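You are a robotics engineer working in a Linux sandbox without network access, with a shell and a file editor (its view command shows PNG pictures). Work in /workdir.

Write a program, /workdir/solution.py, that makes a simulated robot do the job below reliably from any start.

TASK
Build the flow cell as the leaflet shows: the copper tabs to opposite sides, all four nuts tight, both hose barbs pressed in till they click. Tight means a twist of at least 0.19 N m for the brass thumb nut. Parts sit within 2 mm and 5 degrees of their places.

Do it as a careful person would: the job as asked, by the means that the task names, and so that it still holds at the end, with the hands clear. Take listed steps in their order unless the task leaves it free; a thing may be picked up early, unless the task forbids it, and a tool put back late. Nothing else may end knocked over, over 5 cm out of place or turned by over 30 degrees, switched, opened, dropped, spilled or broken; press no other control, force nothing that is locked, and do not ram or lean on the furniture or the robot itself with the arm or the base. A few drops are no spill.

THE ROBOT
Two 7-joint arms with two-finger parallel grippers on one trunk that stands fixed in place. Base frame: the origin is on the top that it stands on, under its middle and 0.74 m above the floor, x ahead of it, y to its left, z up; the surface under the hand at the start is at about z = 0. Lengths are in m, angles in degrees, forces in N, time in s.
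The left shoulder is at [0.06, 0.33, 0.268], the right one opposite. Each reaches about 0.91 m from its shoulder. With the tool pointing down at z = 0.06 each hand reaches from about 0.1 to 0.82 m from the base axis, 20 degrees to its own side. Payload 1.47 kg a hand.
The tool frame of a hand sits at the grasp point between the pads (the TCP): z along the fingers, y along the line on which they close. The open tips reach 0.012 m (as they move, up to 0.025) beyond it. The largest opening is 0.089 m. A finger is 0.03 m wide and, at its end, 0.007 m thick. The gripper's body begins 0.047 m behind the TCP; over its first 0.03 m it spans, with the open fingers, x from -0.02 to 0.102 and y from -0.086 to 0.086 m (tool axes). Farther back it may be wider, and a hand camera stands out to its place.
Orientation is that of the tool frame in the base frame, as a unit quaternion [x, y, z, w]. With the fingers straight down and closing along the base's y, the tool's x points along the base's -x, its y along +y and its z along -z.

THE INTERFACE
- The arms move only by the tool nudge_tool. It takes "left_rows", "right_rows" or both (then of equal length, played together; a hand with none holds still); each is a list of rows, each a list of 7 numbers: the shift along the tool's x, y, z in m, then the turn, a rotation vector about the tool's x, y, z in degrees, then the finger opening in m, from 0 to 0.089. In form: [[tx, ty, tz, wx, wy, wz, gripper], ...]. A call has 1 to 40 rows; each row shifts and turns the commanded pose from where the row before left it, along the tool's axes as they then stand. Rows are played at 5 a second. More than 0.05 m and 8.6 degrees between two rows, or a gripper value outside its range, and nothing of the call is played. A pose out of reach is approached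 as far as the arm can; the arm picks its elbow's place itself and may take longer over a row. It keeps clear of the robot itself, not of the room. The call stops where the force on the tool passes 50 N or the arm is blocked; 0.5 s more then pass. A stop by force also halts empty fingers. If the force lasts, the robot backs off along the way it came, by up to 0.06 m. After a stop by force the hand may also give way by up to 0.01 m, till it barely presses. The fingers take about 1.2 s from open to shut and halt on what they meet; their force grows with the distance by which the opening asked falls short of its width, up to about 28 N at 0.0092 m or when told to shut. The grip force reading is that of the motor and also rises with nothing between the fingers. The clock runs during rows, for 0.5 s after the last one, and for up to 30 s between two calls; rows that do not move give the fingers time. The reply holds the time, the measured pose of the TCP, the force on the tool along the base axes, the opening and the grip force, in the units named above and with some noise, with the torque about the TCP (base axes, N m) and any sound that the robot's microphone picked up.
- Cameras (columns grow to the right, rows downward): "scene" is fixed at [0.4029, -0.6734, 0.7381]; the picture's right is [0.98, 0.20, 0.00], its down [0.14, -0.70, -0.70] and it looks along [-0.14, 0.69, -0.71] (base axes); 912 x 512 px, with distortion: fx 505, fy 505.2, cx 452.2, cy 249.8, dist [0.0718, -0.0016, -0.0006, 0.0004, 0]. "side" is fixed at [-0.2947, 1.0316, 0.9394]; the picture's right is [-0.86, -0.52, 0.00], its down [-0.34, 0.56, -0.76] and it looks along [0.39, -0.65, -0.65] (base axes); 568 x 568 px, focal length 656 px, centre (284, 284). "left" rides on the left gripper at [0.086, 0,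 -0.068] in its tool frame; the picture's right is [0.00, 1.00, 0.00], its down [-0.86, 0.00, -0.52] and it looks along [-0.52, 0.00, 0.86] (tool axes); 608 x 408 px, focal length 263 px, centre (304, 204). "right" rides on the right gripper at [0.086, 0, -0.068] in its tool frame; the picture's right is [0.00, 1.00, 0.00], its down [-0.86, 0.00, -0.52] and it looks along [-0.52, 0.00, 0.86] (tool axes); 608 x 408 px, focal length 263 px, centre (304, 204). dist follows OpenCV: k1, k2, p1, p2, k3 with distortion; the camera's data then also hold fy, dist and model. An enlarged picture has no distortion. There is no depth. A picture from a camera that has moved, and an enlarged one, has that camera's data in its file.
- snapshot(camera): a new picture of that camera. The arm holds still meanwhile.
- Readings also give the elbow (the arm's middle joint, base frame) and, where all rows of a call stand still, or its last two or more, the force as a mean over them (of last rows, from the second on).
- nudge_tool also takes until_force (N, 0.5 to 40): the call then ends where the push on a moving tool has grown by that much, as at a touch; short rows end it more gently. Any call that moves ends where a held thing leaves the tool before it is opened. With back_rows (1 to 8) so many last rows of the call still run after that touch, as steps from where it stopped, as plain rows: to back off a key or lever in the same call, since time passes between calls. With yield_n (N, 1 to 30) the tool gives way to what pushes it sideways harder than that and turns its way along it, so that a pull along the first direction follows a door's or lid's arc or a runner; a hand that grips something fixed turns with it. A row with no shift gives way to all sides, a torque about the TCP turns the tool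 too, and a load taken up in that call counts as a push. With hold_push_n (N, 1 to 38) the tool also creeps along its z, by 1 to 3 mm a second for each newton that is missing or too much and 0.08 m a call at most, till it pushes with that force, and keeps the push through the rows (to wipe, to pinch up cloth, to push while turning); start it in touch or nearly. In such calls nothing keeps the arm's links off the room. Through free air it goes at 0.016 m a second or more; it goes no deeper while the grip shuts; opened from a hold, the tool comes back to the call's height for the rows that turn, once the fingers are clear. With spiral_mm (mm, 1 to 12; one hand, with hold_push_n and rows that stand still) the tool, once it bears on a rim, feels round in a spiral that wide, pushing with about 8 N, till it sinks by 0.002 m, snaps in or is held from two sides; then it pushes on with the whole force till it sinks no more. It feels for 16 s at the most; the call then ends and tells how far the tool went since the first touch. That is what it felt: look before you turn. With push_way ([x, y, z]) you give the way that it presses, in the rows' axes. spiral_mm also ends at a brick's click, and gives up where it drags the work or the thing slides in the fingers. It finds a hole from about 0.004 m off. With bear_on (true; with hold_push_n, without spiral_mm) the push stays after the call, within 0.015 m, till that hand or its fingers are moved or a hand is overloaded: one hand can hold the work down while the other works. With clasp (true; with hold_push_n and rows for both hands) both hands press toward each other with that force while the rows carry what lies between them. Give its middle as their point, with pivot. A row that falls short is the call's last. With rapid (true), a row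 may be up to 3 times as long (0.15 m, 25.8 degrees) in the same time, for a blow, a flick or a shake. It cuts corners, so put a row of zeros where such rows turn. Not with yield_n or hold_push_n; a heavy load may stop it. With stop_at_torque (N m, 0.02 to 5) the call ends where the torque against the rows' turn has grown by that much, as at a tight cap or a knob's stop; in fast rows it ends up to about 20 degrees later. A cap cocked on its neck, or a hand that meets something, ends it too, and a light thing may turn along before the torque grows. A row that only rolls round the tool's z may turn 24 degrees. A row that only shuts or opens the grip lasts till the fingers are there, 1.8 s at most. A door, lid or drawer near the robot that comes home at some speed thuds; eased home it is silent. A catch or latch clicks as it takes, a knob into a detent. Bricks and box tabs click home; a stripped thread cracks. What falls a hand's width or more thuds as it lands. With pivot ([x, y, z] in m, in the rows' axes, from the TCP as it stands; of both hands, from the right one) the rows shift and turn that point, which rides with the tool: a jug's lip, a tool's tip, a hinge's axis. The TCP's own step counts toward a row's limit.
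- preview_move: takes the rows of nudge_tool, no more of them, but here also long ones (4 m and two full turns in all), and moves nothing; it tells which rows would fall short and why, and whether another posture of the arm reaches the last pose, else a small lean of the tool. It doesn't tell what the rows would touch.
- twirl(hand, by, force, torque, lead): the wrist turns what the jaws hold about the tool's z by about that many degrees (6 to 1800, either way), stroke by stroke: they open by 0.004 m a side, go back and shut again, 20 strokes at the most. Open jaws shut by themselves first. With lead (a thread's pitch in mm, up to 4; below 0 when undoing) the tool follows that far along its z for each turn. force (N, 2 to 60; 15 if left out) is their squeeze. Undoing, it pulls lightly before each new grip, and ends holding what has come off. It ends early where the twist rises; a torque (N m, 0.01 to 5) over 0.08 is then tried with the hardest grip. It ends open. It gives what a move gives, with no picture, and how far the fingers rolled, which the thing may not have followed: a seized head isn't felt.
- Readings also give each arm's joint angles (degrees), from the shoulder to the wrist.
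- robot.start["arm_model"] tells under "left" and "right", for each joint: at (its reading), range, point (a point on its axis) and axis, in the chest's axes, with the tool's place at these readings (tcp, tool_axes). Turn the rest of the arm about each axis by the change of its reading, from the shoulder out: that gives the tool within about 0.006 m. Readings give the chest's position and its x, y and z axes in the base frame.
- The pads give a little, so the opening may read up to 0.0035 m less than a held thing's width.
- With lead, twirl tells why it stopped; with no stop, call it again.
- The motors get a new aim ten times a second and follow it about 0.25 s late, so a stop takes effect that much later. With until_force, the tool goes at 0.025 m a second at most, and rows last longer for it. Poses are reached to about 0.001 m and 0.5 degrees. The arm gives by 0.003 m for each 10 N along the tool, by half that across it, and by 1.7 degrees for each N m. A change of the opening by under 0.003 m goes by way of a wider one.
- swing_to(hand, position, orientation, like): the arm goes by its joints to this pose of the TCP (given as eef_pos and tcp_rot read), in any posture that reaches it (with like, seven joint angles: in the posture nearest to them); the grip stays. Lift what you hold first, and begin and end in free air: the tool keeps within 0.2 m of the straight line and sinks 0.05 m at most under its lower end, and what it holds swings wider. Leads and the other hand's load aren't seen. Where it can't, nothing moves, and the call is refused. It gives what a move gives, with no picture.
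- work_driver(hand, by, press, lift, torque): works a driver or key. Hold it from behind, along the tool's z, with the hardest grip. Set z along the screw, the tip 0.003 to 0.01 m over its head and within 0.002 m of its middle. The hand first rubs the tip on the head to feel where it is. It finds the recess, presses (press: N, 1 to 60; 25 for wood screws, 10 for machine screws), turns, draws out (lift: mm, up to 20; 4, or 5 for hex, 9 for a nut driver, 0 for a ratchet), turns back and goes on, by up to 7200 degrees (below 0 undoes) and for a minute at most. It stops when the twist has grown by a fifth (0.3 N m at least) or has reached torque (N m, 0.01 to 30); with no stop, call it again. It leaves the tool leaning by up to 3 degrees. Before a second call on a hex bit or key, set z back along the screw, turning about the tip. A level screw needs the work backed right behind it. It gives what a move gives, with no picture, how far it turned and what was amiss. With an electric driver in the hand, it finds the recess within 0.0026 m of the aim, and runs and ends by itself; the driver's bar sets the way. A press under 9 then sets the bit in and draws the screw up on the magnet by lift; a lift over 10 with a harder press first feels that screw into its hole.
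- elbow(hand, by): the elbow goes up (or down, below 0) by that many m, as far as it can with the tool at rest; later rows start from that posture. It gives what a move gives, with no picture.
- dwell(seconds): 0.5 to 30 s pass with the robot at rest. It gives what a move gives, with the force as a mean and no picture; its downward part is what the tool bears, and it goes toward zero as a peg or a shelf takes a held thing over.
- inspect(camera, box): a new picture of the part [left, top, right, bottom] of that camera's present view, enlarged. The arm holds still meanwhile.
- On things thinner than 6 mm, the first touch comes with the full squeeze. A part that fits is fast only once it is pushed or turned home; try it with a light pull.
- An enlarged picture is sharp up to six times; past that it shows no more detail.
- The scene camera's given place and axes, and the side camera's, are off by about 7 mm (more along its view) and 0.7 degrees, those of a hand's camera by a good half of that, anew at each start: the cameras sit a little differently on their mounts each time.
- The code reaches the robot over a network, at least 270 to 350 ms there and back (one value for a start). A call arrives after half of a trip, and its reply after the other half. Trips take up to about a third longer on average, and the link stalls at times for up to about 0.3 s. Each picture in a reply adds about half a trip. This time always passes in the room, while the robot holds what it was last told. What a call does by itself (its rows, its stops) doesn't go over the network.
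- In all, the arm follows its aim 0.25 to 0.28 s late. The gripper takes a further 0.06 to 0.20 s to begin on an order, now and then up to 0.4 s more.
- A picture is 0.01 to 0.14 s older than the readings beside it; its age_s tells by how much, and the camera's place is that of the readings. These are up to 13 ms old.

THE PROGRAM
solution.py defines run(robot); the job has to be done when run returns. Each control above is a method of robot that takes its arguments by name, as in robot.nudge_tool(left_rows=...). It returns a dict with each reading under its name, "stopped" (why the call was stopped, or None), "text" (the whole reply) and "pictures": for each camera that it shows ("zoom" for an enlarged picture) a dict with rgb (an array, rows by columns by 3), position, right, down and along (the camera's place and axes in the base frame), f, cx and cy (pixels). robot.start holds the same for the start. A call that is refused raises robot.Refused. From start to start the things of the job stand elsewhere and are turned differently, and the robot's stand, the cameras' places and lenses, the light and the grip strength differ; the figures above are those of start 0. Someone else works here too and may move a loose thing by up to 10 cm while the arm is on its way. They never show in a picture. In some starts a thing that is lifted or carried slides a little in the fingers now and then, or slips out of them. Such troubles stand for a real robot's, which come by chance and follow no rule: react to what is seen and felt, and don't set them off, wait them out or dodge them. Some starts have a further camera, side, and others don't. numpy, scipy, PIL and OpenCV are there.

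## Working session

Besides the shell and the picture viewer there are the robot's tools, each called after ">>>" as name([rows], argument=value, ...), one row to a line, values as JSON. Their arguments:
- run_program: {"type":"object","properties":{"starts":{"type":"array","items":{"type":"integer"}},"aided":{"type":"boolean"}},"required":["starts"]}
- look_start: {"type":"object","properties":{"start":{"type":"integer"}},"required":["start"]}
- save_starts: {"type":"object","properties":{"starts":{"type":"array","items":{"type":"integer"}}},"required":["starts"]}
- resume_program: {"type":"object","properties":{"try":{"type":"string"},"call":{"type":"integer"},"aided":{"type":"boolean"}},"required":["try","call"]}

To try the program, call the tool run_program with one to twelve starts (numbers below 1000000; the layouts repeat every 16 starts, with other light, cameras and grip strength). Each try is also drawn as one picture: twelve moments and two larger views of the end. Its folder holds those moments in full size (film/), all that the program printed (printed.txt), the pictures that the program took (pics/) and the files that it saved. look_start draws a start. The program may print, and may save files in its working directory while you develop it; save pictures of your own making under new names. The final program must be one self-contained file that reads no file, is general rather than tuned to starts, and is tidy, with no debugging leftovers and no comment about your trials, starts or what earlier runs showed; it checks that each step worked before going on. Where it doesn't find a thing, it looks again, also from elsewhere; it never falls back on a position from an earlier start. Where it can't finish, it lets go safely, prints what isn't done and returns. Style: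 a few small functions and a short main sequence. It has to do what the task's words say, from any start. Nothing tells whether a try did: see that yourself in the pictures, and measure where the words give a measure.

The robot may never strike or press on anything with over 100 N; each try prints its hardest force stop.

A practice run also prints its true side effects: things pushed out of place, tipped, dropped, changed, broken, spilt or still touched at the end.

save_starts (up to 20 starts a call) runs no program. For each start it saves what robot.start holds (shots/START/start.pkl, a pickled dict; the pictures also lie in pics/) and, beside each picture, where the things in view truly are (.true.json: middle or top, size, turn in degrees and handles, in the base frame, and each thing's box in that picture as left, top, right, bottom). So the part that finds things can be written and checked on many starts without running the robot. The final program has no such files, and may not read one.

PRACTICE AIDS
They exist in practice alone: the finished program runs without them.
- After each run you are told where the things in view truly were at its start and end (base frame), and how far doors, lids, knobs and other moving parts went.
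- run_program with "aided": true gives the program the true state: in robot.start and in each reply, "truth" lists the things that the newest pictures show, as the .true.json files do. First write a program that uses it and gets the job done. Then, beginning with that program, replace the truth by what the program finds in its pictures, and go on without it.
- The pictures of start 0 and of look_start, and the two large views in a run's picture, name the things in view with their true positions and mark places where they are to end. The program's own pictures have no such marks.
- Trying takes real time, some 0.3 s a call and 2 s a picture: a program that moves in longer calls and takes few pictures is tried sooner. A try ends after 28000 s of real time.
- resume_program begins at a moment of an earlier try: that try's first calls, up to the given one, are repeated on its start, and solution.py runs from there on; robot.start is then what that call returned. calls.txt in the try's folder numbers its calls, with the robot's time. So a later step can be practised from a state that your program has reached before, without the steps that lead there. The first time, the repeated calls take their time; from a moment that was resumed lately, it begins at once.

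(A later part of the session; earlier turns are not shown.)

```bash
cd /workdir && cat src/d_arm.py src/e_bench.py
```

```text
# ---------------------------------------------------------------- arms

UPPER_ARM, FOREARM, WRIST = np.array([(.0525, 0, .293), (.3425, 0, .0775), (.076, 0, -.247)])
OPEN = .089


def down(yaw, lean=0):
    """The tool pointing down, its camera looking toward yaw, leaning about the line on which it closes."""
    return rot('z', yaw) @ np.diag([-1., 1, -1]) @ rot('y', lean)


def wrap(degrees):
    return (degrees + 180) % 360 - 180


def tip(width):
    """How far the finger tips reach beyond the TCP."""
    return np.sqrt(.055 ** 2 - (width / 2 - .009) ** 2) - .03


def fingers(width):
    """The fingers as prisms in the tool frame."""
    half, end = 500 * width, 1000 * tip(width)
    parts = ((3.5, 3.5, end - 10, end), (5.5, 5.5, end - 26, end - 10), (12, 14, -47, end - 26))
    return mm(*[(0, side * (half + y), 15, b, 0, low, high) for side in (1, -1) for y, b, low, high in parts])


def gripper(width):
    """The fingers, the gripper's body, the camera and the wrist."""
    return np.r_[fingers(width), mm((0, 0, 20, 86, 0, -80, -47), (85, 0, 17, 47, 0, -100, -50),
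                                    (30, 0, 68, 45, 20, -140, -72), disc(45, -290, -140))]


def inverse_kinematics(pose):
    """The postures of a right arm with its shoulder at the origin that reach a pose, and their elbows."""
    roll = np.tile(np.arange(-174, 175, 3.), 2)
    side = np.repeat([1, -1], len(roll) // 2)
    hand = pose.R @ np.diag([1., -1, -1]) @ rot('z', roll)
    wrist, axis = pose.p - hand @ WRIST, hand[:, :, 1]
    a, b = np.linalg.norm(UPPER_ARM), np.linalg.norm(FOREARM)
    with np.errstate(invalid='ignore'):
        bend = np.arccos((np.sum(wrist ** 2, 1) - a * a - b * b) / (2 * a * b))
        bend = 90 + np.degrees(bend - np.arctan2(*UPPER_ARM[::-2]) + np.arctan2(*FOREARM[::-2]))
        span = rot('y', 90 - bend) @ UPPER_ARM + FOREARM
        flat = wrist - axis * np.sum(wrist * axis, 1)[:, None]
        cosine = span[:, :1] / np.linalg.norm(flat, axis=1)[:, None]
        along = unit(flat) * cosine + np.cross(axis, unit(flat)) * side[:, None] * np.sqrt(1 - cosine ** 2)
        up = (wrist - along * span[:, :1]) / span[:, 2:]
        fore = np.stack([along, np.cross(up, along), up], -1)
        upper, M = fore @ rot('y', 90 - bend), fore.transpose(0, 2, 1) @ hand
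        angles = np.degrees([np.arctan2(upper[:, 1, 2], upper[:, 0, 2]), np.arccos(np.clip(upper[:, 2, 2], -1, 1)),
                             np.arctan2(upper[:, 2, 1], -upper[:, 2, 0]), np.radians(bend),
                             np.arctan2(M[:, 2, 1], M[:, 1, 1]), np.arctan2(M[:, 0, 2], M[:, 0, 0]) + np.pi / 2,
                             np.radians(roll)]).T
        angles = np.r_[angles, angles * [1, -1, 1, 1, 1, 1, 1] + [180, 0, 180, 0, 0, 0, 0]]
        return wrap(angles), np.tile(upper @ UPPER_ARM, (2, 1))


class Hand:
    """One arm with its gripper and its camera."""

    def __init__(self, robot, name):
        self.robot, self.name, self.lens = robot, name, Lens()
        model, self.picture = robot.start['arm_model'][name], robot.start['pictures'][name]
        self.shoulder = np.add(robot.start['chest position'], model['point'][0])
        self.limits = np.array(model['range']).T
        self.side = 1 if name == 'left' else -1
        self.read(robot.start)
        self.aim, self.grip, self.clicked = self.pose, min(self.width, OPEN), False
        self.mount = self.pose.inverse() @ View(self.picture, self.lens).told

    def read(self, reply):
        own = {key.split('_', 1)[1]: value for key, value in reply.items() if key.startswith(self.name + '_')}
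        self.pose = Pose(own['eef_pos'], Rotation.from_quat(own['tcp_rot']).as_matrix())
        self.joints, self.elbow = np.array(own['joint angles']), np.array(own['elbow'])
        self.width, self.force = own['gripper_width'], np.array(own['ft_force'])

    def call(self, control, aim=None, **arguments):
        """Uses a control that moves the arm, and keeps track of the pose that the arm was told."""
        try:
            reply = getattr(self.robot, control)(**arguments)
        except self.robot.Refused as refusal:
            raise Refusal(f'{control} was refused: {refusal}')
        self.read(reply)
        self.clicked = 'snap' in str(reply.get('heard'))
        if aim is None or reply['stopped']:
            aim = self.pose
        error = np.r_[self.pose.p - aim.p, turn_of(self.pose.R @ aim.R.T)]
        short = 'out of reach' in reply['text'] and np.linalg.norm(error * np.repeat((1, .1), 3)) > .006
        self.aim = self.pose if short else aim.nudged(.35 * error)
        if 'left the tool' in str(reply['stopped']):
            raise Trouble('it slipped out of the fingers')
        if short:
            raise Refusal(f'the {self.name} hand fell short')
        return reply

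    def postures(self, pose):
        """The postures that reach a pose, the easiest first, and how awkward they are."""
        angles, elbows = inverse_kinematics(pose + -self.shoulder)
        angles[:, ::2] *= -self.side
        with np.errstate(invalid='ignore'):
            margins = np.minimum(angles - self.limits[0], self.limits[1] - angles)
            fine = (margins.min(1) > 3) & (np.abs(angles[:, 3] - 98) < 56) & (elbows[:, 2] > -.02)
        angles, margins, elbows = angles[fine], margins[fine], elbows[fine]
        cost = np.sum(np.maximum(1 - margins / 25, 0) ** 2, 1) * 3 + (.3 - elbows[:, 2]) * 3
        cost += np.abs(angles[:, 4]) / 90 + np.abs(angles[:, 2]) / 200 + (np.maximum(70 - angles[:, 3], 0) / 20) ** 2
        return angles[np.argsort(cost)], np.sort(cost)

    def strain(self, *poses):
        """How awkward the hardest of some poses is."""
        return max(min(self.postures(pose)[1], default=np.inf) for pose in poses)

    def rows(self, path, step, turn=8.5):
        """The rows that lead along a path, each with the pose that it ends in."""
        rows, at = [], self.aim
        for goal in path:
            shift, angle = goal.p - at.p, turn_of(at.R.T @ goal.R)
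            count = int(max(np.linalg.norm(shift) / step, np.degrees(np.linalg.norm(angle)) / turn) + 1)
            for _ in range(count):
                row = [*(shift @ at.R / count).tolist(), *np.degrees(angle / count).tolist(), self.grip]
                at = Pose(at.p + shift / count, at.R @ turned(angle / count))
                rows.append((row, at))
        return rows

    def hindrance(self, *path):
        """What keeps the arm from getting along a path from where it stands, if anything."""
        text = self.robot.preview_move(**{self.name + '_rows': [row for row, _ in self.rows(path, 1, 170)]})['text']
        note('preview', text[:400]) if 'every row is in reach' not in text else None  #D
        return None if 'every row is in reach' in text else text

    def move(self, *path, step=.045, **options):
        """Goes straight from pose to pose; tells why it stopped, if it did."""
        rows = self.rows([*path, path[-1]], step)
        for first in range(0, len(rows), 40):
            batch, poses = zip(*rows[first:first + 40])
            reply = self.call('nudge_tool', poses[-1], **{self.name + '_rows': list(batch)}, **options)
            if reply['stopped']:
                return reply['stopped']

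    def shift(self, *path, step=.045):
        """A move through free air, which nothing should stop."""
        stopped = self.move(*path, step=step)
        if stopped:
            raise Trouble(f'the {self.name} hand was {stopped}')

    def rub(self, centre, radius, twist=0):
        """Goes to and fro through centre in ever shorter strokes, each in another direction."""
        sizes = np.linspace(1, .3, 14)
        self.shift(centre, *[Pose(centre.p + rot('z', 164 * i) @ X * radius * size, rot('z', (-1) ** i * twist * size) @ centre.R)
                             for i, size in enumerate(sizes)], centre, step=.0022)

        self.grip = float(np.clip(opening, 0, OPEN))
        self.call('nudge_tool', self.aim, **{self.name + '_rows': [[0] * 6 + [self.grip]] * 2})

    def squeeze(self, width):
        """Grips something about so wide, with the full force but no further; tells if there is something."""
        self.set_grip(width - .011)
        if self.holding and self.grip > max(self.width - .0065, .003):
            self.set_grip(self.width - .01)
        return self.holding

    @property
    def holding(self):
        return self.width > self.grip + .001

    def swing(self, pose, posture):
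        """Changes the arm's posture on the way to a pose, in stages so that the tool strays little."""
        joints, route = self.joints, self.route(pose)
        stages = int(np.abs(posture - joints).max() / 70) + 1
        for stage in range(1, stages + 1):
            goal = route[(len(route) - 1) * stage // stages]
            goal += max(pose.p[2] - goal.p[2], 0) * Z
            like = joints + (posture - joints) * stage / stages
            if self.call('swing_to', goal, hand=self.name, position=goal.p.tolist(), like=like.tolist(),
                         orientation=Rotation.from_matrix(goal.R).as_quat().tolist())['stopped']:
                raise Trouble(f'the {self.name} arm met something')

    def bearing(self, pose):
        return np.degrees(np.arctan2(*(pose.p - self.shoulder)[1::-1]))

    def route(self, goal):
        """A way to goal: round the arm's column, the wrist turning the way that it has room."""
        start = self.aim
        sweep = self.bearing(goal) - self.bearing(start)
        spin = wrap(goal.yaw - start.yaw) + np.array([0, 360, -360])
        spin = spin[np.argmin(np.abs(self.joints[6] + self.side * (spin - sweep)))]
        lean = turn_of(start.R.T @ rot('z', -spin) @ goal.R)
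        least = min(.27, apart(start, Pose(self.shoulder)), apart(goal, Pose(self.shoulder)))
        path = []
        for s in np.linspace(0, 1, 2 + int(max(apart(start, goal) / .04, np.hypot(spin, np.degrees(np.linalg.norm(lean))) / 8))):
            p = start.p * (1 - s) + goal.p * s
            out = (p - self.shoulder) * [1, 1, 0]
            p += unit(out) * max(least - np.linalg.norm(out), 0)
            path.append(Pose(p, rot('z', spin * s) @ start.R @ turned(lean * s)))
        return path

    def tucked(self, pose):
        """A pose drawn up and in toward the arm's column, where the arm has room to swing."""
        out = (pose.p - self.shoulder) * [1, 1, 0]
        return Pose(self.shoulder + unit(out) * np.clip(np.linalg.norm(out), .23, .34) - .02 * Z, pose.R)

    def facing(self, target, yaw, slant, reach):
        """The tool pose whose camera sees target toward yaw, slant degrees from straight down."""
        R = down(yaw, np.degrees(np.arccos(self.mount.R[2, 2])) - slant)
        return Pose(target - R @ self.mount.out(reach * Z), R)

    def look(self, points=None):
        """Takes a picture, enlarged round some points if they are given."""
        if points is None:
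            picture = self.robot.snapshot(camera=self.name)['pictures'][self.name]
        else:
            frame = View(self.picture, self.lens)
            frame.told = self.pose @ self.mount
            uv, size = frame.project(points), np.array(frame.rgb.shape[1::-1])
            half = size / 2 * np.clip(np.max((np.ptp(uv, axis=0) + 30) / size), 1 / 5, 1)
            middle = np.clip((uv.min(0) + uv.max(0)) / 2, half, size - half)
            box = np.r_[middle - half, middle + half].tolist()
            picture = self.robot.inspect(camera=self.name, box=box)['pictures']['zoom']
        return View(picture, self.lens, [(self.pose, fingers(self.width))])
# ---------------------------------------------------------------- what is known of the bench

GRIPS = {'collector': (.052, -.002), 'graphite': (.052, .004), 'gasket': (.052, -.002),
         'membrane': (.052, -.0015), 'insulator': (.052, -.001), 'end plate': (.034, .0135),
         'washer': (.016, .001), 'nut': (.0256, .0075), 'barb': (.014, .011)}
PLAY, NUT_UP, NUT_DOWN = .01, .0886, .0825
WHOLE_BENCH = level((.36, .05), (.42, 1), CELL)
Grip = namedtuple('Grip', 'cost pose width final')


class Thing:
    """A part, with the low things round it that the fingers should avoid, and what was tried on it so far."""

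    def __init__(self, kind, pose):
        self.kind, self.pose, self.snags = kind, pose, np.zeros((0, 3))
        self.failures, self.holders, self.dropped = [], [], False

    @property
    def middle(self):
        return self.pose.out(middle(self.kind))

    @property
    def cloud(self):
        return self.pose.out(cloud(self.kind))

    def coincides(self, pose):
        return apart(self.pose, pose) < (.015 if self.kind in ROUND else .04)

    def gap(self, points):
        """How far points are from it, seen from above."""
        return np.linalg.norm(self.cloud[:, :2] - points[..., None, :2], axis=-1).min(-1)


def grasp(kind, spin, lean=0, slide=0):
    """The tool's pose in the frame of a part that it holds."""
    width, height = GRIPS[kind]
    R = down(spin, lean)
    pad = np.array([-.01 * np.sign(np.round(R[2, 0], 3)), 0, tip(width)])
    return Pose([slide, 0, height + .005 * abs(R[2, 0])] - R @ pad, R)


def plain_grips(kind):
    """The grips across a part's width; with the final ones it may be put in at once."""
    spins = range(0, 360, 15 if kind in ROUND else 180)
    slides = (0, .012, -.012, .024, -.024) if SOLIDS[kind][0, 2] == .044 else (0,)
    return [Grip(abs(lean) / 10 + 60 * abs(slide), grasp(kind, spin, lean, slide), GRIPS[kind][0], abs(lean) < 30 or kind not in ('washer', 'nut'))
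            for lean, spin, slide in product((0, 15, -15, 30, -30, 45, -45), spins, slides)]


def odd_grips(thing):
    """Grips on what stands up of a part that lies askew, just to get it out and to right it."""
    points, size, below, grips = skin(thing.kind)[0], SOLIDS[thing.kind][0, 2], -thing.pose.R[2], []
    slides, depths = ((0, .0105, -.0105), (size + .002, size - .002)) if thing.kind in ROUND else ((0, .018, -.018, .036, -.036), (.012, .007))
    for across, lean, slide, depth in product((Y, -Y, Z, -Z), (0, 22, -22, 45, -45), slides, depths):
        if abs(below @ across) < .8:
            sideways = unit(np.cross(across, below))
            R = np.c_[sideways, across, np.cross(sideways, across)] @ rot('y', lean)
            band = (points @ R)[np.abs(points @ R[:, 0] - slide) < .012]
            end = band[:, 2].min(initial=1) + depth
            between = band[band[:, 2] < end, 1]
            if len(between) > 2:
                width = np.ptp(between) + .0006
                pose = Pose(middle(thing.kind) + R @ [slide, between.min() + np.ptp(between) / 2, end - tip(width)], R)
                if R[2, 2] < .8 and width < OPEN - PLAY and (thing.pose @ pose).out(corners(fingers(width)))[:, 2].min() > 0:
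                    cost = 2 * R[2, 2] + abs(lean) / 60 + 30 * abs(slide) + 200 * (depths[0] - depth)
                    grips.append(Grip(5 + cost + abs(across[2]) * (thing.kind in ROUND), pose, width, False))
    return grips


def backed(pose, by):
    return pose @ Pose(-by * Z)


def clearance(pose, prisms, points):
    """How far some prisms that ride on the tool stay from points."""
    near = points[np.linalg.norm((points - pose.p)[:, :2], axis=1) < .26]
    return distance(prisms, pose.into(near)).min(initial=.15)


def by_cost(items):
    return sorted(items, key=lambda item: item[0])


class Bench:
    """The hands, the things round them, and the ways between these."""

    def __init__(self, robot):
        self.hands, self.able, self.busy = [Hand(robot, 'left'), Hand(robot, 'right')], [], None
        self.base, self.built, self.loose, self.absent, self.wanted = None, [], [], [], []
        self.tall = self.vacant = np.zeros((0, 3))
        self.load, self.grip, self.held, self.surveys, self.wall = None, None, None, 0, np.inf

    def things(self, but=None):
        return [thing for thing in (self.base, *self.built, *self.loose) if thing and thing is not but]

    def obstacles(self, but=None):
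        return np.concatenate([self.tall, *[thing.cloud for thing in self.things(but)]])

    def covers(self, near=None):
        """What stands on the base and may hide things; for a part, the base and its neighbours too."""
        things = self.built + ([self.base, *self.loose] if near else [])
        return [(thing.pose, SOLIDS[thing.kind]) for thing in things
                if not near or thing is not near and apart(thing.pose, near.pose) < .15]

    def move_base(self, pose):
        before, pose = self.base.pose.inverse(), Pose(pose.p * [1, 1, 0], rot('z', pose.yaw))
        for thing in self.built:
            thing.pose = pose @ before @ thing.pose
        self.base.pose = pose

    def plausible(self, kind, pose, but=None):
        """If a thing may lie somewhere: not in a place that something else is known to take."""
        for thing in self.things(but):
            if thing in self.loose and thing.kind == kind and thing.coincides(pose):
                return False
            if thing.kind == 'base':
                in_the_way = pose.p[2] < .012
            else:
                in_the_way = kind in ROUND and (thing in self.loose or thing.kind in ROUND) and thing.middle[2] > pose.p[2] - .007
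            if in_the_way and thing.gap(pose.p) < .007:
                return False
        feet = [Pose(), *(Pose(hand.shoulder) for hand in self.hands)]
        return min(apart(pose, foot) for foot in feet) > .08 and np.linalg.norm(self.tall[:, :2] - pose.p[:2], axis=1).min(initial=1) > .005

    def park(self, hand):
        bearing = 65 * hand.side
        self.travel(hand, Pose(hand.shoulder + rot('z', bearing) @ [.32, 0, .08], down(bearing + 180)), alone=False)

    def way(self, hand, goal):
        """A route to goal that keeps off the wall and goes over what stands on the bench; a load is carried low."""
        points, body, route = self.obstacles(self.load), gripper(hand.width), hand.route(goal)
        if self.load:
            load = self.held.out(corners(SOLIDS[self.load.kind]))
            body = np.r_[body, mm(disc(1000 * np.hypot(*load.T[:2]).max() + 10, -47, 1000 * load[:, 2].max()))]
        for i, pose in enumerate(route[1:-1], 1):
            pose += (min(0, self.wall - .02 - pose.out(corners(body))[:, 0].max()), 0, .055 - pose.out(load)[:, 2].min() if self.load else 0)
            while pose.p[2] < .36 and clearance(pose, body, points) < .015:
                pose += .01 * Z
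            route[i] = pose
        heights = np.pad([pose.p[2] for pose in route], 1)
        return [Pose([*pose.p[:2], heights[i:i + 3].max()], pose.R) for i, pose in enumerate(route)] + [goal]

    def travel(self, hand, goal, *then, alone=True):
        """Takes a hand through free air to goal, in a posture from which it can go on to further poses."""
        if alone and self.busy is not hand:
            self.park(self.hands[hand is self.hands[0]])
            self.busy = hand
        if hand.elbow[2] < .42:
            hand.call('elbow', hand.aim, hand=hand.name, by=.2)
        postures = hand.postures((goal, *then)[-1])[0]
        others = [posture for posture in postures if np.abs(posture - postures[0]).max() > 90]
        twisted = not self.load and any(abs(hand.joints[i]) > 100 > abs(posture[i]) for posture in postures[:1] for i in (2, 4))
        for posture in [None][twisted:] + list(postures[:1]) + others[:1]:
            if posture is not None:
                with suppress(Refusal):
                    hand.shift(*self.way(hand, hand.tucked(hand.aim)))
                if hand.pose.p[2] > .13:
                    with suppress(Refusal):
                        hand.swing(hand.tucked(goal), posture)
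            route = self.way(hand, goal)
            hindrance = hand.hindrance(route[0], *route[-2:0:-4][::-1], goal, *then)
            if not hindrance:
                return hand.shift(*route)
            if 'no clear posture' in hindrance:
                break
        raise Refusal(f'the {hand.name} hand finds no way')

    def free(self, hand, pose, width, points, gap):
        """If the gripper has room at a pose."""
        shape = gripper(width)
        posts = [(arm.shoulder, .068 if arm is hand else .14) for arm in self.hands] + [(.268 * Z, .05)]
        body = pose.out(corners(shape[6:]))
        return (all(clearance(pose, shape, top + np.arange(-.26, .08, .02)[:, None] * Z) > room for top, room in posts)
                and body[:, 2].min() > .015 and body[:, 0].max() < self.wall - .01 and clearance(pose, shape, points) > gap)

    def viewpoint(self, hand, target, slant, reach, taken=(), aside=0):
        """A handy tool pose for a look at target, if it can be from another side than those taken."""
        points, found = self.obstacles(), []
        screens = points[(points[:, 2] > target[2] + .025) & (np.linalg.norm(points - target, axis=1) < reach)]
        for yaw in range(0, 360, 20):
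            pose = hand.facing(target + rot('z', yaw) @ Y * aside, yaw, slant, reach)
            cost = hand.strain(pose)
            if cost < 3 and all(apart(pose, other) > .02 for other in taken) and self.free(hand, pose, OPEN, points, .02):
                off_line = np.linalg.norm(np.cross(screens - target, unit((pose @ hand.mount).p - target)), axis=1)
                cost += 2 * (off_line.min(initial=1) < .02) + abs(wrap(pose.yaw - hand.pose.yaw)) / 200
                found.append((cost - min([70] + [abs(wrap(pose.yaw - other.yaw)) for other in taken]) / 15, pose))
        if not found:
            raise Refusal(f'the {hand.name} hand has no place to look from')
        return by_cost(found)[0][1]

    def effort(self, hand, tool, width, points):
        """How awkward it is to let go of a load with the tool at a pose."""
        strain = hand.strain(tool, tool + .07 * Z)
        if strain > 4 or not self.free(hand, tool + .002 * Z, width + .006, points, .001):
            return np.inf
        return strain + 100 * max(.006 - clearance(tool, gripper(width + .006), points), 0)

    def delivery(self, hand, thing, held, target):
        """Of the poses that a held part may be given at target, the handiest, with its cost."""
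        points = self.obstacles(thing)
        points = points[points[:, 2] > target.p[2] + .004]
        spins = range(0, 360, 20 if thing.kind in ROUND else 360 if thing.kind == 'collector' else 180)
        poses = [target @ Pose(R=rot('z', spin)) for spin in spins]
        return by_cost([(self.effort(hand, pose @ held.inverse(), GRIPS[thing.kind][0], points), pose) for pose in poses])[0]

    def plan(self, thing, target):
        """The best way to take a thing up: a hand and a grip."""
        points, deliveries, best = self.obstacles(thing), {}, (30, None, None)
        for grip, hand in product(by_cost(plain_grips(thing.kind) + odd_grips(thing)), self.able):
            tool, width = thing.pose @ grip.pose, grip.width + PLAY
            cost = grip.cost + (tool.tilt / 40) ** 2 + .4 * (hand is not self.busy) + .4 * thing.holders.count(hand)
            cost += sum(.4 + 4 * (np.linalg.norm(turn_of(R.T @ tool.R)) < .5) for other, R in thing.failures if other is hand)
            if cost > best[0] or tool.R[2, 2] > -.5:
                continue
            cost += hand.strain(tool, backed(tool, .07))
            if cost > best[0] or not self.free(hand, tool, width, points, -.002):
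                continue
            key = hand, round(grip.pose.R[2, 0], 2) if thing.kind in ROUND else id(grip)
            if target and grip.final and key not in deliveries:
                deliveries[key] = self.delivery(hand, thing, grip.pose.inverse(), target)[0]
            gap = clearance(tool, gripper(width), np.r_[points, thing.snags])
            cost += 150 * max(.008 - gap, 0) + 2 * (gap < 0) + (min(deliveries.get(key, 0), 5) if grip.final else 4)
            best = by_cost([best, (cost, hand, grip)])[0]
        return best[1:]
```

```bash
cd /workdir && cat src/f_steps.py src/g_main.py
```

```text
# ---------------------------------------------------------------- looking

SWEEPS = {'left': ((90, (.1, .3, .5, .7, .9)), (-90, (.4, .2, 0))), 'right': ((-90, (-.2, -.4, -.6)), (90, (-.3, -.1, .1)))}


def survey(bench):
    """Takes pictures along the whole bench, each time from other places, and maps what is free of it."""
    offset, views = ((.36, 0, 0), (.31, -.06, 0), (.4, .05, 0))[bench.surveys % 3], []
    bench.surveys += 1
    for hand in sorted(bench.hands, key=lambda hand: hand is not bench.busy):
        hand.grip, own = OPEN, []
        for yaw, places in SWEEPS[hand.name]:
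            for y in places:
                with suppress(Trouble):
                    bench.travel(hand, hand.facing(offset + y * Y, yaw, 41, .48))
                    own.append(hand.look())
        if own:
            hand.lens.tint = np.median(np.concatenate([view.bench_samples() for view in own]), 0)[:2]
        views += own
    chart(bench, views)
    return views


def chart(bench, views):
    """Notes where the wall and big things stand and where the bench top is vacant; far from the base, nothing counts as free."""
    heights, top = bulky(views, WHOLE_BENCH)[::4, ::4], overlay(views, WHOLE_BENCH, 'bench') > .6
    bench.wall, grid = WHOLE_BENCH[top.sum(1) * CELL > .25, 0, 0].max(initial=.6), WHOLE_BENCH[::4, ::4]
    if bench.able:
        heights = np.maximum(heights, .2 * (np.abs(grid[..., 1] - bench.base.pose.p[1]) > .64))
    lowest = cv2.erode(heights, np.ones((3, 3)))
    sides = [grid[(lowest < z - .03) & (z < heights)] + (z - .03) * Z for z in np.arange(.04, .28, .02)]
    bench.tall = np.concatenate([(grid + heights[..., None] * Z)[heights > 0], *sides])
    room = cv2.distanceTransform(np.uint8(top), cv2.DIST_L2, 5) * CELL
    bench.vacant = WHOLE_BENCH[::8, ::8][room[::8, ::8] > .06]
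    note('wall', bench.wall)  #D


def calibrate(bench, hand):
    """Looks at the base from several sides: tells where it is, and how the hand's camera sits."""
    views, places, pose = [], [], bench.base.pose
    for slant, reach, aside in ((36, .22, .07), (48, .25, 0), (36, .22, -.07), (26, .2, 0), (40, .21, 0)):
        with suppress(Trouble):
            places.append(bench.viewpoint(hand, pose.p + .04 * Z, slant, reach, places, aside))
    if len(places) < 4:
        return
    for place in sorted(places, key=lambda place: wrap(place.yaw - hand.bearing(place))):
        with suppress(Trouble):
            bench.travel(hand, place)
            views.append(hand.look(bench.base.cloud))
    for reaches in ((.01, .008, .006, .005, .004), (.004, .003, .003, .002), FINE, FINE):
        pose, share = fit('base', pose, views, FLAT, reaches, lens=hand.lens)
    note('calibrated', hand.name, len(views), pose, share, hand.lens.error.p * 1e3, np.degrees(turn_of(hand.lens.error.R)) * 10)  #D
    dump('calib', views=views, start=bench.base.pose)  #D
    if share > .6 and len(views) > 3:
        bench.base.pose = pose
        bench.able.append(hand)
    else:
        hand.lens.error = Pose()


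def find_base(bench):
    """Finds the base, with its x axis to the robot's left, and calibrates the cameras on it."""
    for _ in range(3):
        views, bench.base = survey(bench), None
        spots = [pose for _, pose in spot('base', views, WHOLE_BENCH, (0,))
                 if bench.plausible('base', pose) and min(apart(pose, Pose(hand.shoulder)) for hand in bench.hands) < .6]
        pose, share = max([(pose, base_likeness(pose, views)) for pose in spots[:12]], key=share_of, default=(None, 0))
        note('base', pose, share)  #D
        if share > .38:
            bench.base = Thing('base', pose)
            for hand in sorted(bench.hands, key=lambda hand: hand is not bench.busy):
                calibrate(bench, hand)
            if bench.able:
                return views
    raise Trouble('the base is not found')


def list_parts(bench, views):
    """Lists the parts that are still wanted where the views show them."""
    chart(bench, views)
    bench.loose = []
    for kind in sorted(set(bench.wanted), key=lambda kind: (kind in ROUND, kind)):
        found = []
        for score, pose in spot(kind, views, WHOLE_BENCH):
            doubts = sum(thing.kind == kind and thing.coincides(pose) for thing in bench.absent)
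            found.append((-score * .4 ** (doubts + (apart(pose, bench.base.pose) > .55)), pose))
        for cost, pose in by_cost(found):
            if sum(thing.kind == kind for thing in bench.loose) < bench.wanted.count(kind) and bench.plausible(kind, pose):
                bench.loose.append(Thing(kind, pose))
                note('listed', kind, pose, -cost)  #D


def guess(bench, thing, views, expected):
    """Where wide views show a thing that was expected somewhere; three or more also show one that lies askew."""
    centre = expected.out(middle(thing.kind))
    if len(views) > 2:
        found = [pose for _, pose in hunt(thing.kind, views, bench.things(thing), centre)]
    else:
        spots = spot(thing.kind, views, level(centre[:2], (.16, .16), CELL), np.arange(0, .1 if expected.p[2] > .023 else .02, .013))
        found = [pose for _, pose in by_cost([(score * (3 * apart(pose, expected) - 1), pose) for score, pose in spots])]
    note('sighted', thing.kind, found[:3])  #D
    return next((pose for pose in found if bench.plausible(thing.kind, pose, thing)), expected)


def stations(bench, first, thing):
    """Takes a hand from place to place round a thing, and then the other hand; yields the hand at each."""
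    for hand in sorted(bench.able, key=lambda hand: hand is not first):
        places = []
        for slant, reach in ((42, .27),) * 4 + ((30, .27), (52, .33)):
            hand.grip = OPEN
            with suppress(Refusal):
                places.append(bench.viewpoint(hand, thing.middle, slant, reach, places))
                bench.travel(hand, places[-1])
                yield hand


def merit(fitted):
    """How much a fit says: a barb's edges show less well than others, and a small ring is met by chance."""
    pose, share, kind = fitted
    return share + .04 * (kind == 'barb') - (.05 + .1 * (10 < pose.tilt < 80)) * (kind == 'washer')


def locate(bench, first, thing):
    """Looks at a thing from two sides or more, and follows it if it was moved; tells if it was made out."""
    expected, wide, close, best = thing.pose, [], [], (thing.pose, 0, thing.kind)
    kinds = {'washer', 'barb'} & {*bench.wanted} if thing.kind in ('washer', 'barb') else {thing.kind}
    for count, hand in enumerate(islice(stations(bench, first, thing), 4), 1):
        wide.append(hand.look())
        thing.pose = guess(bench, thing, wide, expected)
        close.append(hand.look(thing.cloud))
        if count > 1:
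            dump(thing.kind, wide=wide, close=close, rough=thing.pose, expected=expected, covers=bench.covers(thing), known=[[t.kind, t.pose] for t in bench.things(thing)])  #D
            views = [near if near.inside(near.project(thing.cloud)).mean() > .7 else far for near, far in zip(close, wide)][-3:]
            fits = [(*estimate(kind, thing.pose, wide[-3:], views, bench.covers(thing), count > 2), kind) for kind in sorted(kinds)]
            best = max((best[0], best[1] - .06, best[2]), *fits, key=merit)
            note('measured', fits)  #D
            for view in views: sketch(best[2], view, [(best[2], best[0])], bench.covers(thing))  #D
            if merit(best) > .72 - .05 * (count > 2):
                break
    pose, _, kind = best
    if merit(best) > .45:
        thing.kind, thing.pose, thing.snags = kind, pose, np.r_[thing.snags, clutter(wide, kind, pose)]
    return merit(best) > .45


def measure(bench, thing, target=None):
    """Measures a loose part with the hand that is likely to take it."""
    listed = Thing(thing.kind, thing.pose)
    hand = bench.plan(thing, target)[0] or min(bench.able, key=lambda hand: abs(apart(Pose(hand.shoulder), thing.pose) - .4))
    if not locate(bench, hand, thing):
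        bench.loose = [other for other in bench.loose if other is not thing and not (thing.dropped and other.kind == thing.kind)]
        bench.absent.append(listed)
        raise Trouble('it is not where it seemed to be')
    if thing.kind != listed.kind:
        raise Trouble(f'what was taken for it is a {thing.kind}')


def follow_base(bench):
    """Finds the base again, near its place or by what lies on top of it."""
    views = [hand.look() for hand in islice(stations(bench, bench.busy, bench.base), 2)]
    top, before = [thing for thing in (bench.base, *bench.built) if thing.kind not in ROUND][-1], bench.base.pose
    spots = spot(top.kind, views, level(before.p[:2], (.16, .16), CELL), top.pose.p[2:]) if views else []
    fits = [(before, .45)]
    for pose in [before] + [pose for _, pose in spots[:3]]:
        bench.move_base(Pose(pose.p, rot('z', wrap(2 * (pose.yaw - before.yaw)) / 2) @ before.R))
        fits.append(polish('base', bench.base.pose, views, bench.covers(), 0, FLAT))
        bench.move_base(fit('base', bench.base.pose, views, FLAT, COARSE, covers=bench.covers())[0])
        fits.append(polish('base', bench.base.pose, views, bench.covers(), 4, FLAT))
    note('followed', before, fits)  #D
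    bench.move_base(max(fits, key=share_of)[0])
    for view in views: sketch('followed', view, [('base', bench.base.pose)], bench.covers())  #D


def track(bench, mark, view, thing):
    """Measures where the cell stands, by its base or its end plate, while thing hides a part of it."""
    covers = [(other.pose, SOLIDS[other.kind]) for other in (*bench.built, thing) if other is not mark]
    pose, share = polish(mark.kind, mark.pose, [view], covers, 8, NEAR)
    if share < .55:
        rough = fit(mark.kind, mark.pose, [view], FLAT, COARSE[2:], covers=covers)[0]
        further, more = polish(mark.kind, rough, [view], covers, 8, FLAT)
        pose, share = (further, more) if more > share + .1 else (pose, share)
    note('mark', pose, share)  #D
    if share < .45:
        sketch('lost' + thing.kind, view, [(mark.kind, pose)])  #D
        raise Trouble('the cell is not made out')
    bench.move_base(pose @ mark.pose.inverse() @ bench.base.pose)


def sight_cell(bench, hand, thing):
    """Measures the cell anew, and a part on or over it; tells if that part was made out."""
    mark = next((other for other in bench.built if other.kind == 'end plate'), bench.base)
    view, place, held = hand.look(np.r_[thing.cloud, mark.cloud]), bench.base.pose.inverse() @ thing.pose, thing is bench.load
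    dump('cell', view=view, base=bench.base.pose, kind=thing.kind, pose=thing.pose, covers=bench.covers(thing), held=held)  #D
    if thing.kind != 'end plate':
        track(bench, mark, view, thing)
    thing.pose = thing.pose if held else bench.base.pose @ place
    give = FREE / 10 if held else UPRIGHT if thing.kind in ROUND else SEATED
    pose, share = polish(thing.kind, thing.pose, [view], bench.covers(thing), 16, give)
    if thing.kind in ROUND and held and abs(pose.p[2] - thing.pose.p[2]) < .003:
        pose = fit(thing.kind, Pose([*pose.p[:2], thing.pose.p[2]], pose.R), [view], LEVEL, (.003, .002, *FINE))[0]
    note('cell', thing.kind, bench.base.pose.inverse() @ pose, share, 'world', pose, 'moved', np.linalg.norm(pose.p - thing.pose.p) * 1e3)  #D
    sketch('cell' + thing.kind, view, [(thing.kind, pose), (mark.kind, mark.pose)])  #D
    if share > .5:
        thing.pose = levelled(pose, 2.5 if held and thing.kind not in ROUND else 5)
    return share > .5


# ---------------------------------------------------------------- handling

def lower(hand, goal, force=4):
    """Goes to goal by touch, the last of the way slowly; tells how far before it the hand was stopped."""
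    if np.linalg.norm(goal.p - hand.aim.p) < .008 or not hand.move(backed(goal, .005), step=.004, until_force=force):
        hand.move(goal, step=.001, until_force=force)
    return (goal.p - hand.pose.p) @ goal.R[:, 2]


def approach(bench, thing, target):
    """Brings a hand over a measured thing, ready to grip it; gives that hand and its grip."""
    for _ in range(6):
        hand, grip = bench.plan(thing, target)
        if not hand:
            break
        hand.grip, tool = grip.width + PLAY, thing.pose @ grip.pose
        thing.failures.append((hand, tool.R))
        note('plan', hand.name, grip.cost, grip.pose, grip.width, grip.final, tool)  #D
        with suppress(Refusal):
            bench.travel(hand, backed(tool, .075), tool)
            return hand, grip
    raise Trouble('no hand gets at it')


def way_out(bench, thing):
    """The level shift that takes a part farthest from the things round it."""
    points = np.r_[bench.obstacles(thing), thing.snags]
    points = points[np.linalg.norm((points - thing.middle)[:, :2], axis=1) < .15]
    shifts = rot('z', np.arange(0, 360, 15)) @ X * .04
    crowding = [sum(np.exp(-thing.gap(points - shift * part) / .006).sum() for part in (.3, .6, 1)) for shift in shifts]
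    return shifts[np.argmin(crowding)]


def drag(bench, thing):
    """Pulls a part away from what hems it in, with the finger tips pressed on its top."""
    shift, points, thing.failures = way_out(bench, thing), bench.obstacles(thing), []
    flat = thing.kind not in ROUND and thing.pose.tilt < 45
    width, yaw = (.062, thing.pose.yaw + 90) if flat else (.002, np.degrees(np.arctan2(shift[1], shift[0])) + 90)
    top = [*(thing.middle + .1 * shift)[:2], thing.cloud[:, 2].max() + tip(width)]
    tools = [(hand, Pose(top, down(yaw + spin))) for hand in bench.able for spin in (0, 180)]
    ways = [(hand.strain(tool, tool + shift), hand, tool) for hand, tool in tools if bench.free(hand, tool, width, points, -.002)]
    for _, hand, tool in by_cost(ways):
        hand.grip = width
        note('drag', hand.name, tool, shift * 1e3)  #D
        with suppress(Refusal):
            bench.travel(hand, tool + .03 * Z, tool, tool + shift)
            hand.move(Pose([*tool.p[:2], tip(width)], tool.R), step=.002, until_force=4)
            pressed = hand.aim + -.003 * Z
            hand.move(pressed, pressed + shift, step=.004)
            thing.pose, thing.snags = thing.pose + shift / 2, np.zeros((0, 3))
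            return hand.shift(hand.aim + .04 * Z, step=.01)


def take(bench, thing, target=None):
    """Grips a measured thing; if it lies on the stack, with the finger tips clear of the plate under it."""
    if len(thing.failures) > (1 if thing.cloud[:, 2].min() < .008 else 2) and bench.base.gap(thing.middle) > .004:
        drag(bench, thing)
        raise Trouble('it had to be pulled free')
    hand, grip = approach(bench, thing, target)
    tool, view = thing.pose @ grip.pose, hand.look(thing.cloud)
    pose, share = fit(thing.kind, thing.pose, [view], FREE / 30, covers=bench.covers(thing))
    note('hover', pose, share)  #D
    sketch('hover' + thing.kind, view, [(thing.kind, pose)], bench.covers(thing))  #D
    if grip.final and (share < .4 or apart(pose, thing.pose) > .003):
        thing.failures.pop()
        raise Trouble('it has moved')
    if thing.pose.tilt < 20:
        hand.shift(backed(tool, .024))
    stacked = grip.final and bench.built and bench.base.gap(thing.middle) < .004 and thing.pose.p[2] < bench.built[-1].cloud[:, 2].max() + .003
    early = lower(hand, backed(tool, max(.0003 - GRIPS[thing.kind][1], 0) if stacked else 0))
    note('early', early * 1e3)  #D
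    if early > .0035:
        thing.snags = np.r_[thing.snags, hand.pose.out([(0, side * (grip.width / 2 + .008), tip(grip.width) - .003) for side in (1, -1)])]
        raise Trouble('the fingers meet something beside it')
    if early > .001:
        hand.move(backed(hand.aim, .0005))
    if not hand.squeeze(grip.width) or abs(hand.width - grip.width) > (.004 if grip.final else .009):
        hand.set_grip(max(grip.width, hand.width) + PLAY)
        raise Trouble('the fingers missed it')
    thing.holders.append(hand)
    bench.load, bench.grip, thing.dropped, thing.failures = thing, grip._replace(width=hand.width), False, []
    bench.held = grip.pose.inverse() + hand.pose.into(tool.p) * [1, 0, 1]


def lift(bench):
    """Takes the load up, and off the studs if it is among them."""
    hand = bench.busy
    hand.shift(hand.aim + .01 * Z, step=.005)
    points = (hand.pose @ bench.held).out(corners(SOLIDS[bench.load.kind]))
    if bench.base.gap(points).min() < .01:
        hand.shift(hand.aim + max(.01, .112 - points[:, 2].min()) * Z, step=.015)
    else:
        hand.shift(backed(hand.aim, .03))


def release(bench, height=0):
    """Lets go of the load and takes the hand up."""
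    hand, thing = bench.busy, bench.load
    thing.pose, thing.snags, bench.load = hand.pose @ bench.held, np.zeros((0, 3)), None
    hand.set_grip(bench.grip.width + .007)
    hand.shift(backed(hand.aim, .014), step=.005)
    hand.shift(hand.aim + max(.04, height - hand.aim.p[2]) * Z)


def laying(bench, place, yaw, limit):
    """The tool's pose that has the load on the bench top, as level as it gets with the tool tilted by limit at most."""
    R, kind = rot('z', yaw) @ bench.held.R.T, bench.load.kind
    R = turned(unit(np.cross(R[:, 2], -Z)) * max(np.arccos(np.clip(-R[2, 2], -1, 1)) - np.radians(limit), 0)) @ R
    lowest = np.r_[bench.held.out(skin(kind)[0] + middle(kind)), corners(fingers(bench.grip.width))] @ R[2]
    return Pose(place - [*R[:2] @ bench.held.out(middle(kind)), lowest.min()], R)


def set_down(bench):
    """Puts the load on a vacant piece of the bench, near the base."""
    lift(bench)
    hand, thing, places, points = bench.busy, bench.load, bench.vacant, bench.obstacles(bench.load)
    for other in bench.things(thing):
        places = places[other.gap(places) > .06]
    cost = np.linalg.norm(places - bench.base.pose.p, axis=1) + .5 * np.linalg.norm(places - hand.pose.p, axis=1)
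    cost += 3 * sum(np.maximum(.28 - np.linalg.norm((places - arm.shoulder)[:, :2], axis=1), 0) for arm in bench.hands)
    cost += 3 * np.maximum(.22 - places[:, 0], 0) + 3 * np.maximum(places[:, 0] - bench.base.pose.p[0] - .12, 0)
    for limit in (50, 30):
        tools = [(5 * cost[i], laying(bench, places[i], yaw, limit)) for i in np.argsort(cost)[:40:2] for yaw in range(0, 360, 30)]
        for effort, tool in by_cost([(far + bench.effort(hand, tool, bench.grip.width, points), tool) for far, tool in tools])[:15:5]:
            note('set down', effort, tool)  #D
            if effort < np.inf:
                with suppress(Refusal):
                    bench.travel(hand, tool + .04 * Z, tool)
                    lower(hand, tool + -.003 * Z)
                    return release(bench)
    raise Trouble('there is no room to put it down')


def tool_for(bench, seat, height):
    """The tool's pose that has the load over its seat at some height."""
    return bench.base.pose @ Pose([*seat.p[:2], height], seat.R) @ bench.held.inverse()


def load_height(bench):
    return (bench.busy.pose @ bench.held).p[2]


def firm(bench):
    """If the load still sits in the fingers as it was gripped, by their opening."""
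    return abs(bench.busy.width - bench.grip.width) < .002


def line_up(bench):
    """Measures how the load sits in the fingers, and the cell under it."""
    hand, thing = bench.busy, bench.load
    thing.pose = hand.pose @ bench.held
    if hand.width < bench.grip.width - .006 or not sight_cell(bench, hand, thing):
        raise Trouble('it is no longer well held')
    bench.held = hand.pose.inverse() @ thing.pose


def enter(bench, seat, entry):
    """Brings the load over its pins or its hole, lines it up by sight and feels it in."""
    hand, drift = bench.busy, np.zeros(3)
    lift(bench)
    bench.travel(hand, tool_for(bench, seat, .112), tool_for(bench, seat, seat.p[2]))
    line_up(bench)
    for radius in (.0025, .003, .004):
        if hand.move(tool_for(bench, seat, entry + .006), step=.01, until_force=6) and load_height(bench) > entry + .008:
            raise Trouble('something is in the way')
        line_up(bench)
        goal = tool_for(bench, seat, entry - .005)
        hand.shift(goal + .008 * Z)
        hand.move(goal, step=.001, until_force=8)
        note('entry', bench.base.pose.inverse() @ hand.pose @ bench.held)  #D
        for _ in range(2):
            if entry - .003 <= load_height(bench) < entry + .003 and firm(bench):
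                hand.rub(goal + -drift, radius)
                drift += .8 * (hand.pose.p - goal.p) * [1, 1, 0]
                note('rubbed', bench.base.pose.inverse() @ hand.pose @ bench.held)  #D
        if load_height(bench) < entry - .003:
            return bench.move_base(bench.base.pose + (hand.pose.p - goal.p))
    raise Trouble('it does not go in')


def settle(bench, seat):
    """Lowers the load to its seat by touch, presses a barb till it clicks, works a plate down, and lets go."""
    hand, thing, height = bench.busy, bench.load, seat.p[2]
    if load_height(bench) > height + .009:
        hand.move(tool_for(bench, seat, height + .005), step=.003, until_force=10)
    for force in (8, 14, 22, 30) if thing.kind == 'barb' else (5,):
        hand.move(tool_for(bench, seat, height - .002 - force / 2500), step=.001, until_force=force)
        if hand.clicked:
            break
    note('seated', bench.base.pose.inverse() @ hand.pose @ bench.held, hand.clicked)  #D
    stuck = thing.kind not in ('washer', 'barb') and load_height(bench) > height + .0035 and firm(bench)
    if stuck or thing.kind == 'end plate':
        hand.rub(tool_for(bench, seat, max(height - .0025, load_height(bench) - .005)), .003, 2.2 * (thing.kind not in ROUND))
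        hand.move(tool_for(bench, seat, height - .003), step=.001, until_force=5)
        note('reseated', bench.base.pose.inverse() @ hand.pose @ bench.held)  #D
    if load_height(bench) > height + .005 and thing.kind != 'washer' and firm(bench):
        raise Trouble('it does not go down')
    release(bench, .15)
    thing.pose = bench.base.pose @ seat


def excess(bench, thing, seat):
    """How far a measured thing stands above its seat at its worst corner; infinitely, if it is not over it."""
    pose, points = bench.base.pose.inverse() @ thing.pose, corners(SOLIDS[thing.kind][:1])
    turn = abs(wrap(pose.yaw - seat.yaw))
    turn = 0 if thing.kind in ROUND else turn if thing.kind == 'collector' else min(turn, 180 - turn)
    over = apart(pose, seat) < .0025 and pose.R[2, 2] > .996 and turn < 4 and pose.p[2] > seat.p[2] - .003
    return (pose.out(points) - seat.out(points))[:, 2].max() if over else np.inf


def in_place(bench, thing, seat):
    slack = .001 + .0002 * len(thing.holders) if thing.kind == 'end plate' else .0028
    note('excess', excess(bench, thing, seat) * 1e3)  #D
    return excess(bench, thing, seat) < slack


def recover(bench):
    """After a mishap: puts down what is still held, and gets the hand clear."""
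    hand, thing = bench.busy, bench.load
    if thing:
        with suppress(Trouble):
            hand.set_grip(hand.grip)
            if hand.holding:
                return set_down(bench)
    if bench.load:
        with suppress(Trouble):
            hand.set_grip(hand.grip)
            if hand.holding:
                lower(hand, hand.aim + -load_height(bench) * Z)
            release(bench)
        bench.load, thing.dropped, thing.pose = None, True, Pose([*thing.pose.p[:2], .035], rot('z', thing.pose.yaw))
    elif hand.pose.p[2] < .13:
        with suppress(Trouble):
            hand.shift(backed(hand.aim, .03), step=.01)
            hand.shift(hand.aim + .03 * Z)


def persist(bench, what, step, *arguments):
    """Repeats a step till it has worked; after a mishap near the base, which may have slid, it finds that again."""
    for _ in range(16):
        try:
            return step(bench, *arguments)
        except Trouble as trouble:
            print(f'{what}: {trouble}')
            note('TROUBLE', what, trouble)  #D
            near = bench.base.gap(bench.busy.pose.p) < .05
            recover(bench)
            if near:
                with suppress(Trouble):
                    follow_base(bench)
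    raise Trouble(f'{what} did not work')


def uncover(bench, thing):
    """Lays a graphite plate flat on the bench if it lies on other things; tells if it did."""
    if thing in bench.loose:
        measure(bench, thing)
        if thing.pose.tilt > 5 or thing.pose.p[2] > .005:
            take(bench, thing)
            set_down(bench)
            return True


def pick(bench, kind):
    """A loose part of some kind, first one that lies on top of others; looks round if none is known."""
    if not any(thing.kind == kind for thing in bench.loose):
        list_parts(bench, survey(bench))
    things = [thing for thing in bench.loose if thing.kind == kind]
    if not things:
        raise Trouble('none is in sight')
    return max(things, key=lambda thing: (thing.dropped, bench.base.gap(thing.middle) < .01, thing.pose.p[2] > .023))


def install(bench, kind, seat, entry):
    """Fetches a part and puts it in its place."""
    thing = pick(bench, kind)
    note('====', kind, thing.pose)  #D
    measure(bench, thing, bench.base.pose @ seat)
    if kind == 'barb' or not in_place(bench, thing, seat):
        entered = seat.p[2] + excess(bench, thing, seat) < entry - .003
        take(bench, thing, bench.base.pose @ seat)
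        effort, pose = bench.delivery(bench.busy, thing, bench.held, bench.base.pose @ seat)
        if not bench.grip.final or effort == np.inf:
            raise Trouble('it has to be gripped anew')
        facing = bench.base.pose.inverse() @ (Pose(pose.p, rot('z', thing.pose.yaw)) if entered else pose)
        if not entered:
            enter(bench, facing, entry)
        settle(bench, facing)
        if not (locate if kind == 'end plate' else sight_cell)(bench, bench.busy, thing) or not in_place(bench, thing, seat):
            raise Trouble('it is not seen in its place')
    thing.pose = bench.base.pose @ seat
    bench.loose.remove(thing)
    bench.wanted.remove(kind)
    bench.built.append(thing)


def nut_grip(bench, nut):
    """The hand and its tool's pose that turn a nut most easily."""
    ways, points = [], bench.obstacles(nut)
    for hand in bench.able:
        tools = [nut.pose @ grasp('nut', spin) for spin in range(0, 360, 30)]
        strains = [min(hand.strain(tool), 6) for tool in tools]
        ways += [(strain + 2 * np.mean(strains) + .5 * (hand is not bench.busy), hand, tool)
                 for strain, tool in zip(strains, tools) if bench.free(hand, tool + .002 * Z, .036, points, 0)]
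    if not ways:
        raise Trouble('no hand gets at it')
    return by_cost(ways)[0][1:]


def screw(bench, nut, torque):
    """Turns a nut down till its twist reaches torque; tells how far it turned."""
    hand, tool = nut_grip(bench, nut)
    hand.grip, rolled, place = .036, 0, bench.base.pose.into(nut.pose.p)
    bench.travel(hand, tool + .03 * Z, tool)
    if sight_cell(bench, hand, nut) and abs(nut.pose.p[2] - place[2]) > .002:
        place[2] = np.clip(nut.pose.p[2], NUT_DOWN, NUT_UP)
    for _ in range(5):
        nut.pose = bench.base.pose @ Pose(place)
        if lower(hand, Pose((nut.pose @ grasp('nut', 0)).p, down(hand.pose.yaw + 180))) > .003:
            raise Trouble('the fingers do not get round it')
        reply = hand.call('twirl', hand=hand.name, by=1500, lead=1, force=15, torque=torque)
        hand.grip, rolled = .036, rolled + reply['fingers rolled']
        place[2] = nut.pose.p[2] = max(place[2] - reply['fingers rolled'] / 360e3, NUT_DOWN)
        if 'twist' in str(reply['stopped']) and place[2] < NUT_DOWN + .0035:
            hand.shift(hand.aim + .01 * Z, step=.005)
            hand.shift(hand.aim + .025 * Z)
            return rolled
    raise Trouble('it does not go down')
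# ---------------------------------------------------------------- the job

def seat(height, place=(0, 0), yaw=0):
    return Pose(np.array([*place, height]) / 1000, rot('z', yaw))


PLATES = [('collector', seat(19), .069), ('graphite', seat(22), .069), ('gasket', seat(34), .069),
          ('membrane', seat(36.5), .069), ('gasket', seat(40.5), .069), ('graphite', seat(43), .069),
          ('collector', seat(55, yaw=180), .069), ('insulator', seat(58), .069), ('end plate', seat(63), .0945)]
WASHERS = [('washer', seat(75, stud), .0945) for stud in STUDS]
NUTS = [('nut', seat(1000 * NUT_UP, stud), .0945) for stud in STUDS]
BARBS = [('barb', seat(80.5, port), .089) for port in PORTS]
SNUG, TIGHT = .08, .26


def prepare(bench):
    """Finds the base and the parts, and takes the graphite plates off what they may cover."""
    list_parts(bench, find_base(bench))
    plates = [thing for thing in bench.loose if thing.kind == 'graphite']
    if any([persist(bench, 'uncovering the parts', uncover, plate) for plate in plates]):
        list_parts(bench, survey(bench))


def tighten(bench):
    """Runs the nuts down, then tightens them crosswise till none turns any more."""
    nuts = [thing for thing in bench.built if thing.kind == 'nut']
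    for torque in (SNUG, TIGHT, TIGHT, TIGHT):
        if max([persist(bench, 'turning a nut', screw, nut, torque) for nut in nuts]) < 90 and torque == TIGHT:
            break


def put_in(bench, parts):
    for part in parts:
        persist(bench, f'putting in the {part[0]}', install, *part)


def run(robot):
    robot = Logged(robot)  #D
    bench, tight = Bench(robot), False
    bench.wanted = [kind for kind, _, _ in PLATES + WASHERS + NUTS + BARBS]
    try:
        prepare(bench)
        put_in(bench, PLATES + WASHERS + NUTS)
        tighten(bench)
        tight = True
        put_in(bench, BARBS)
        print('The flow cell is built.')
    except Trouble as trouble:
        print(f'Stopped: {trouble}. Not put in: {", ".join(bench.wanted)}.' + ' The nuts are not tight.' * (not tight))
    for hand in bench.hands:
        with suppress(Trouble):
            bench.park(hand)
```

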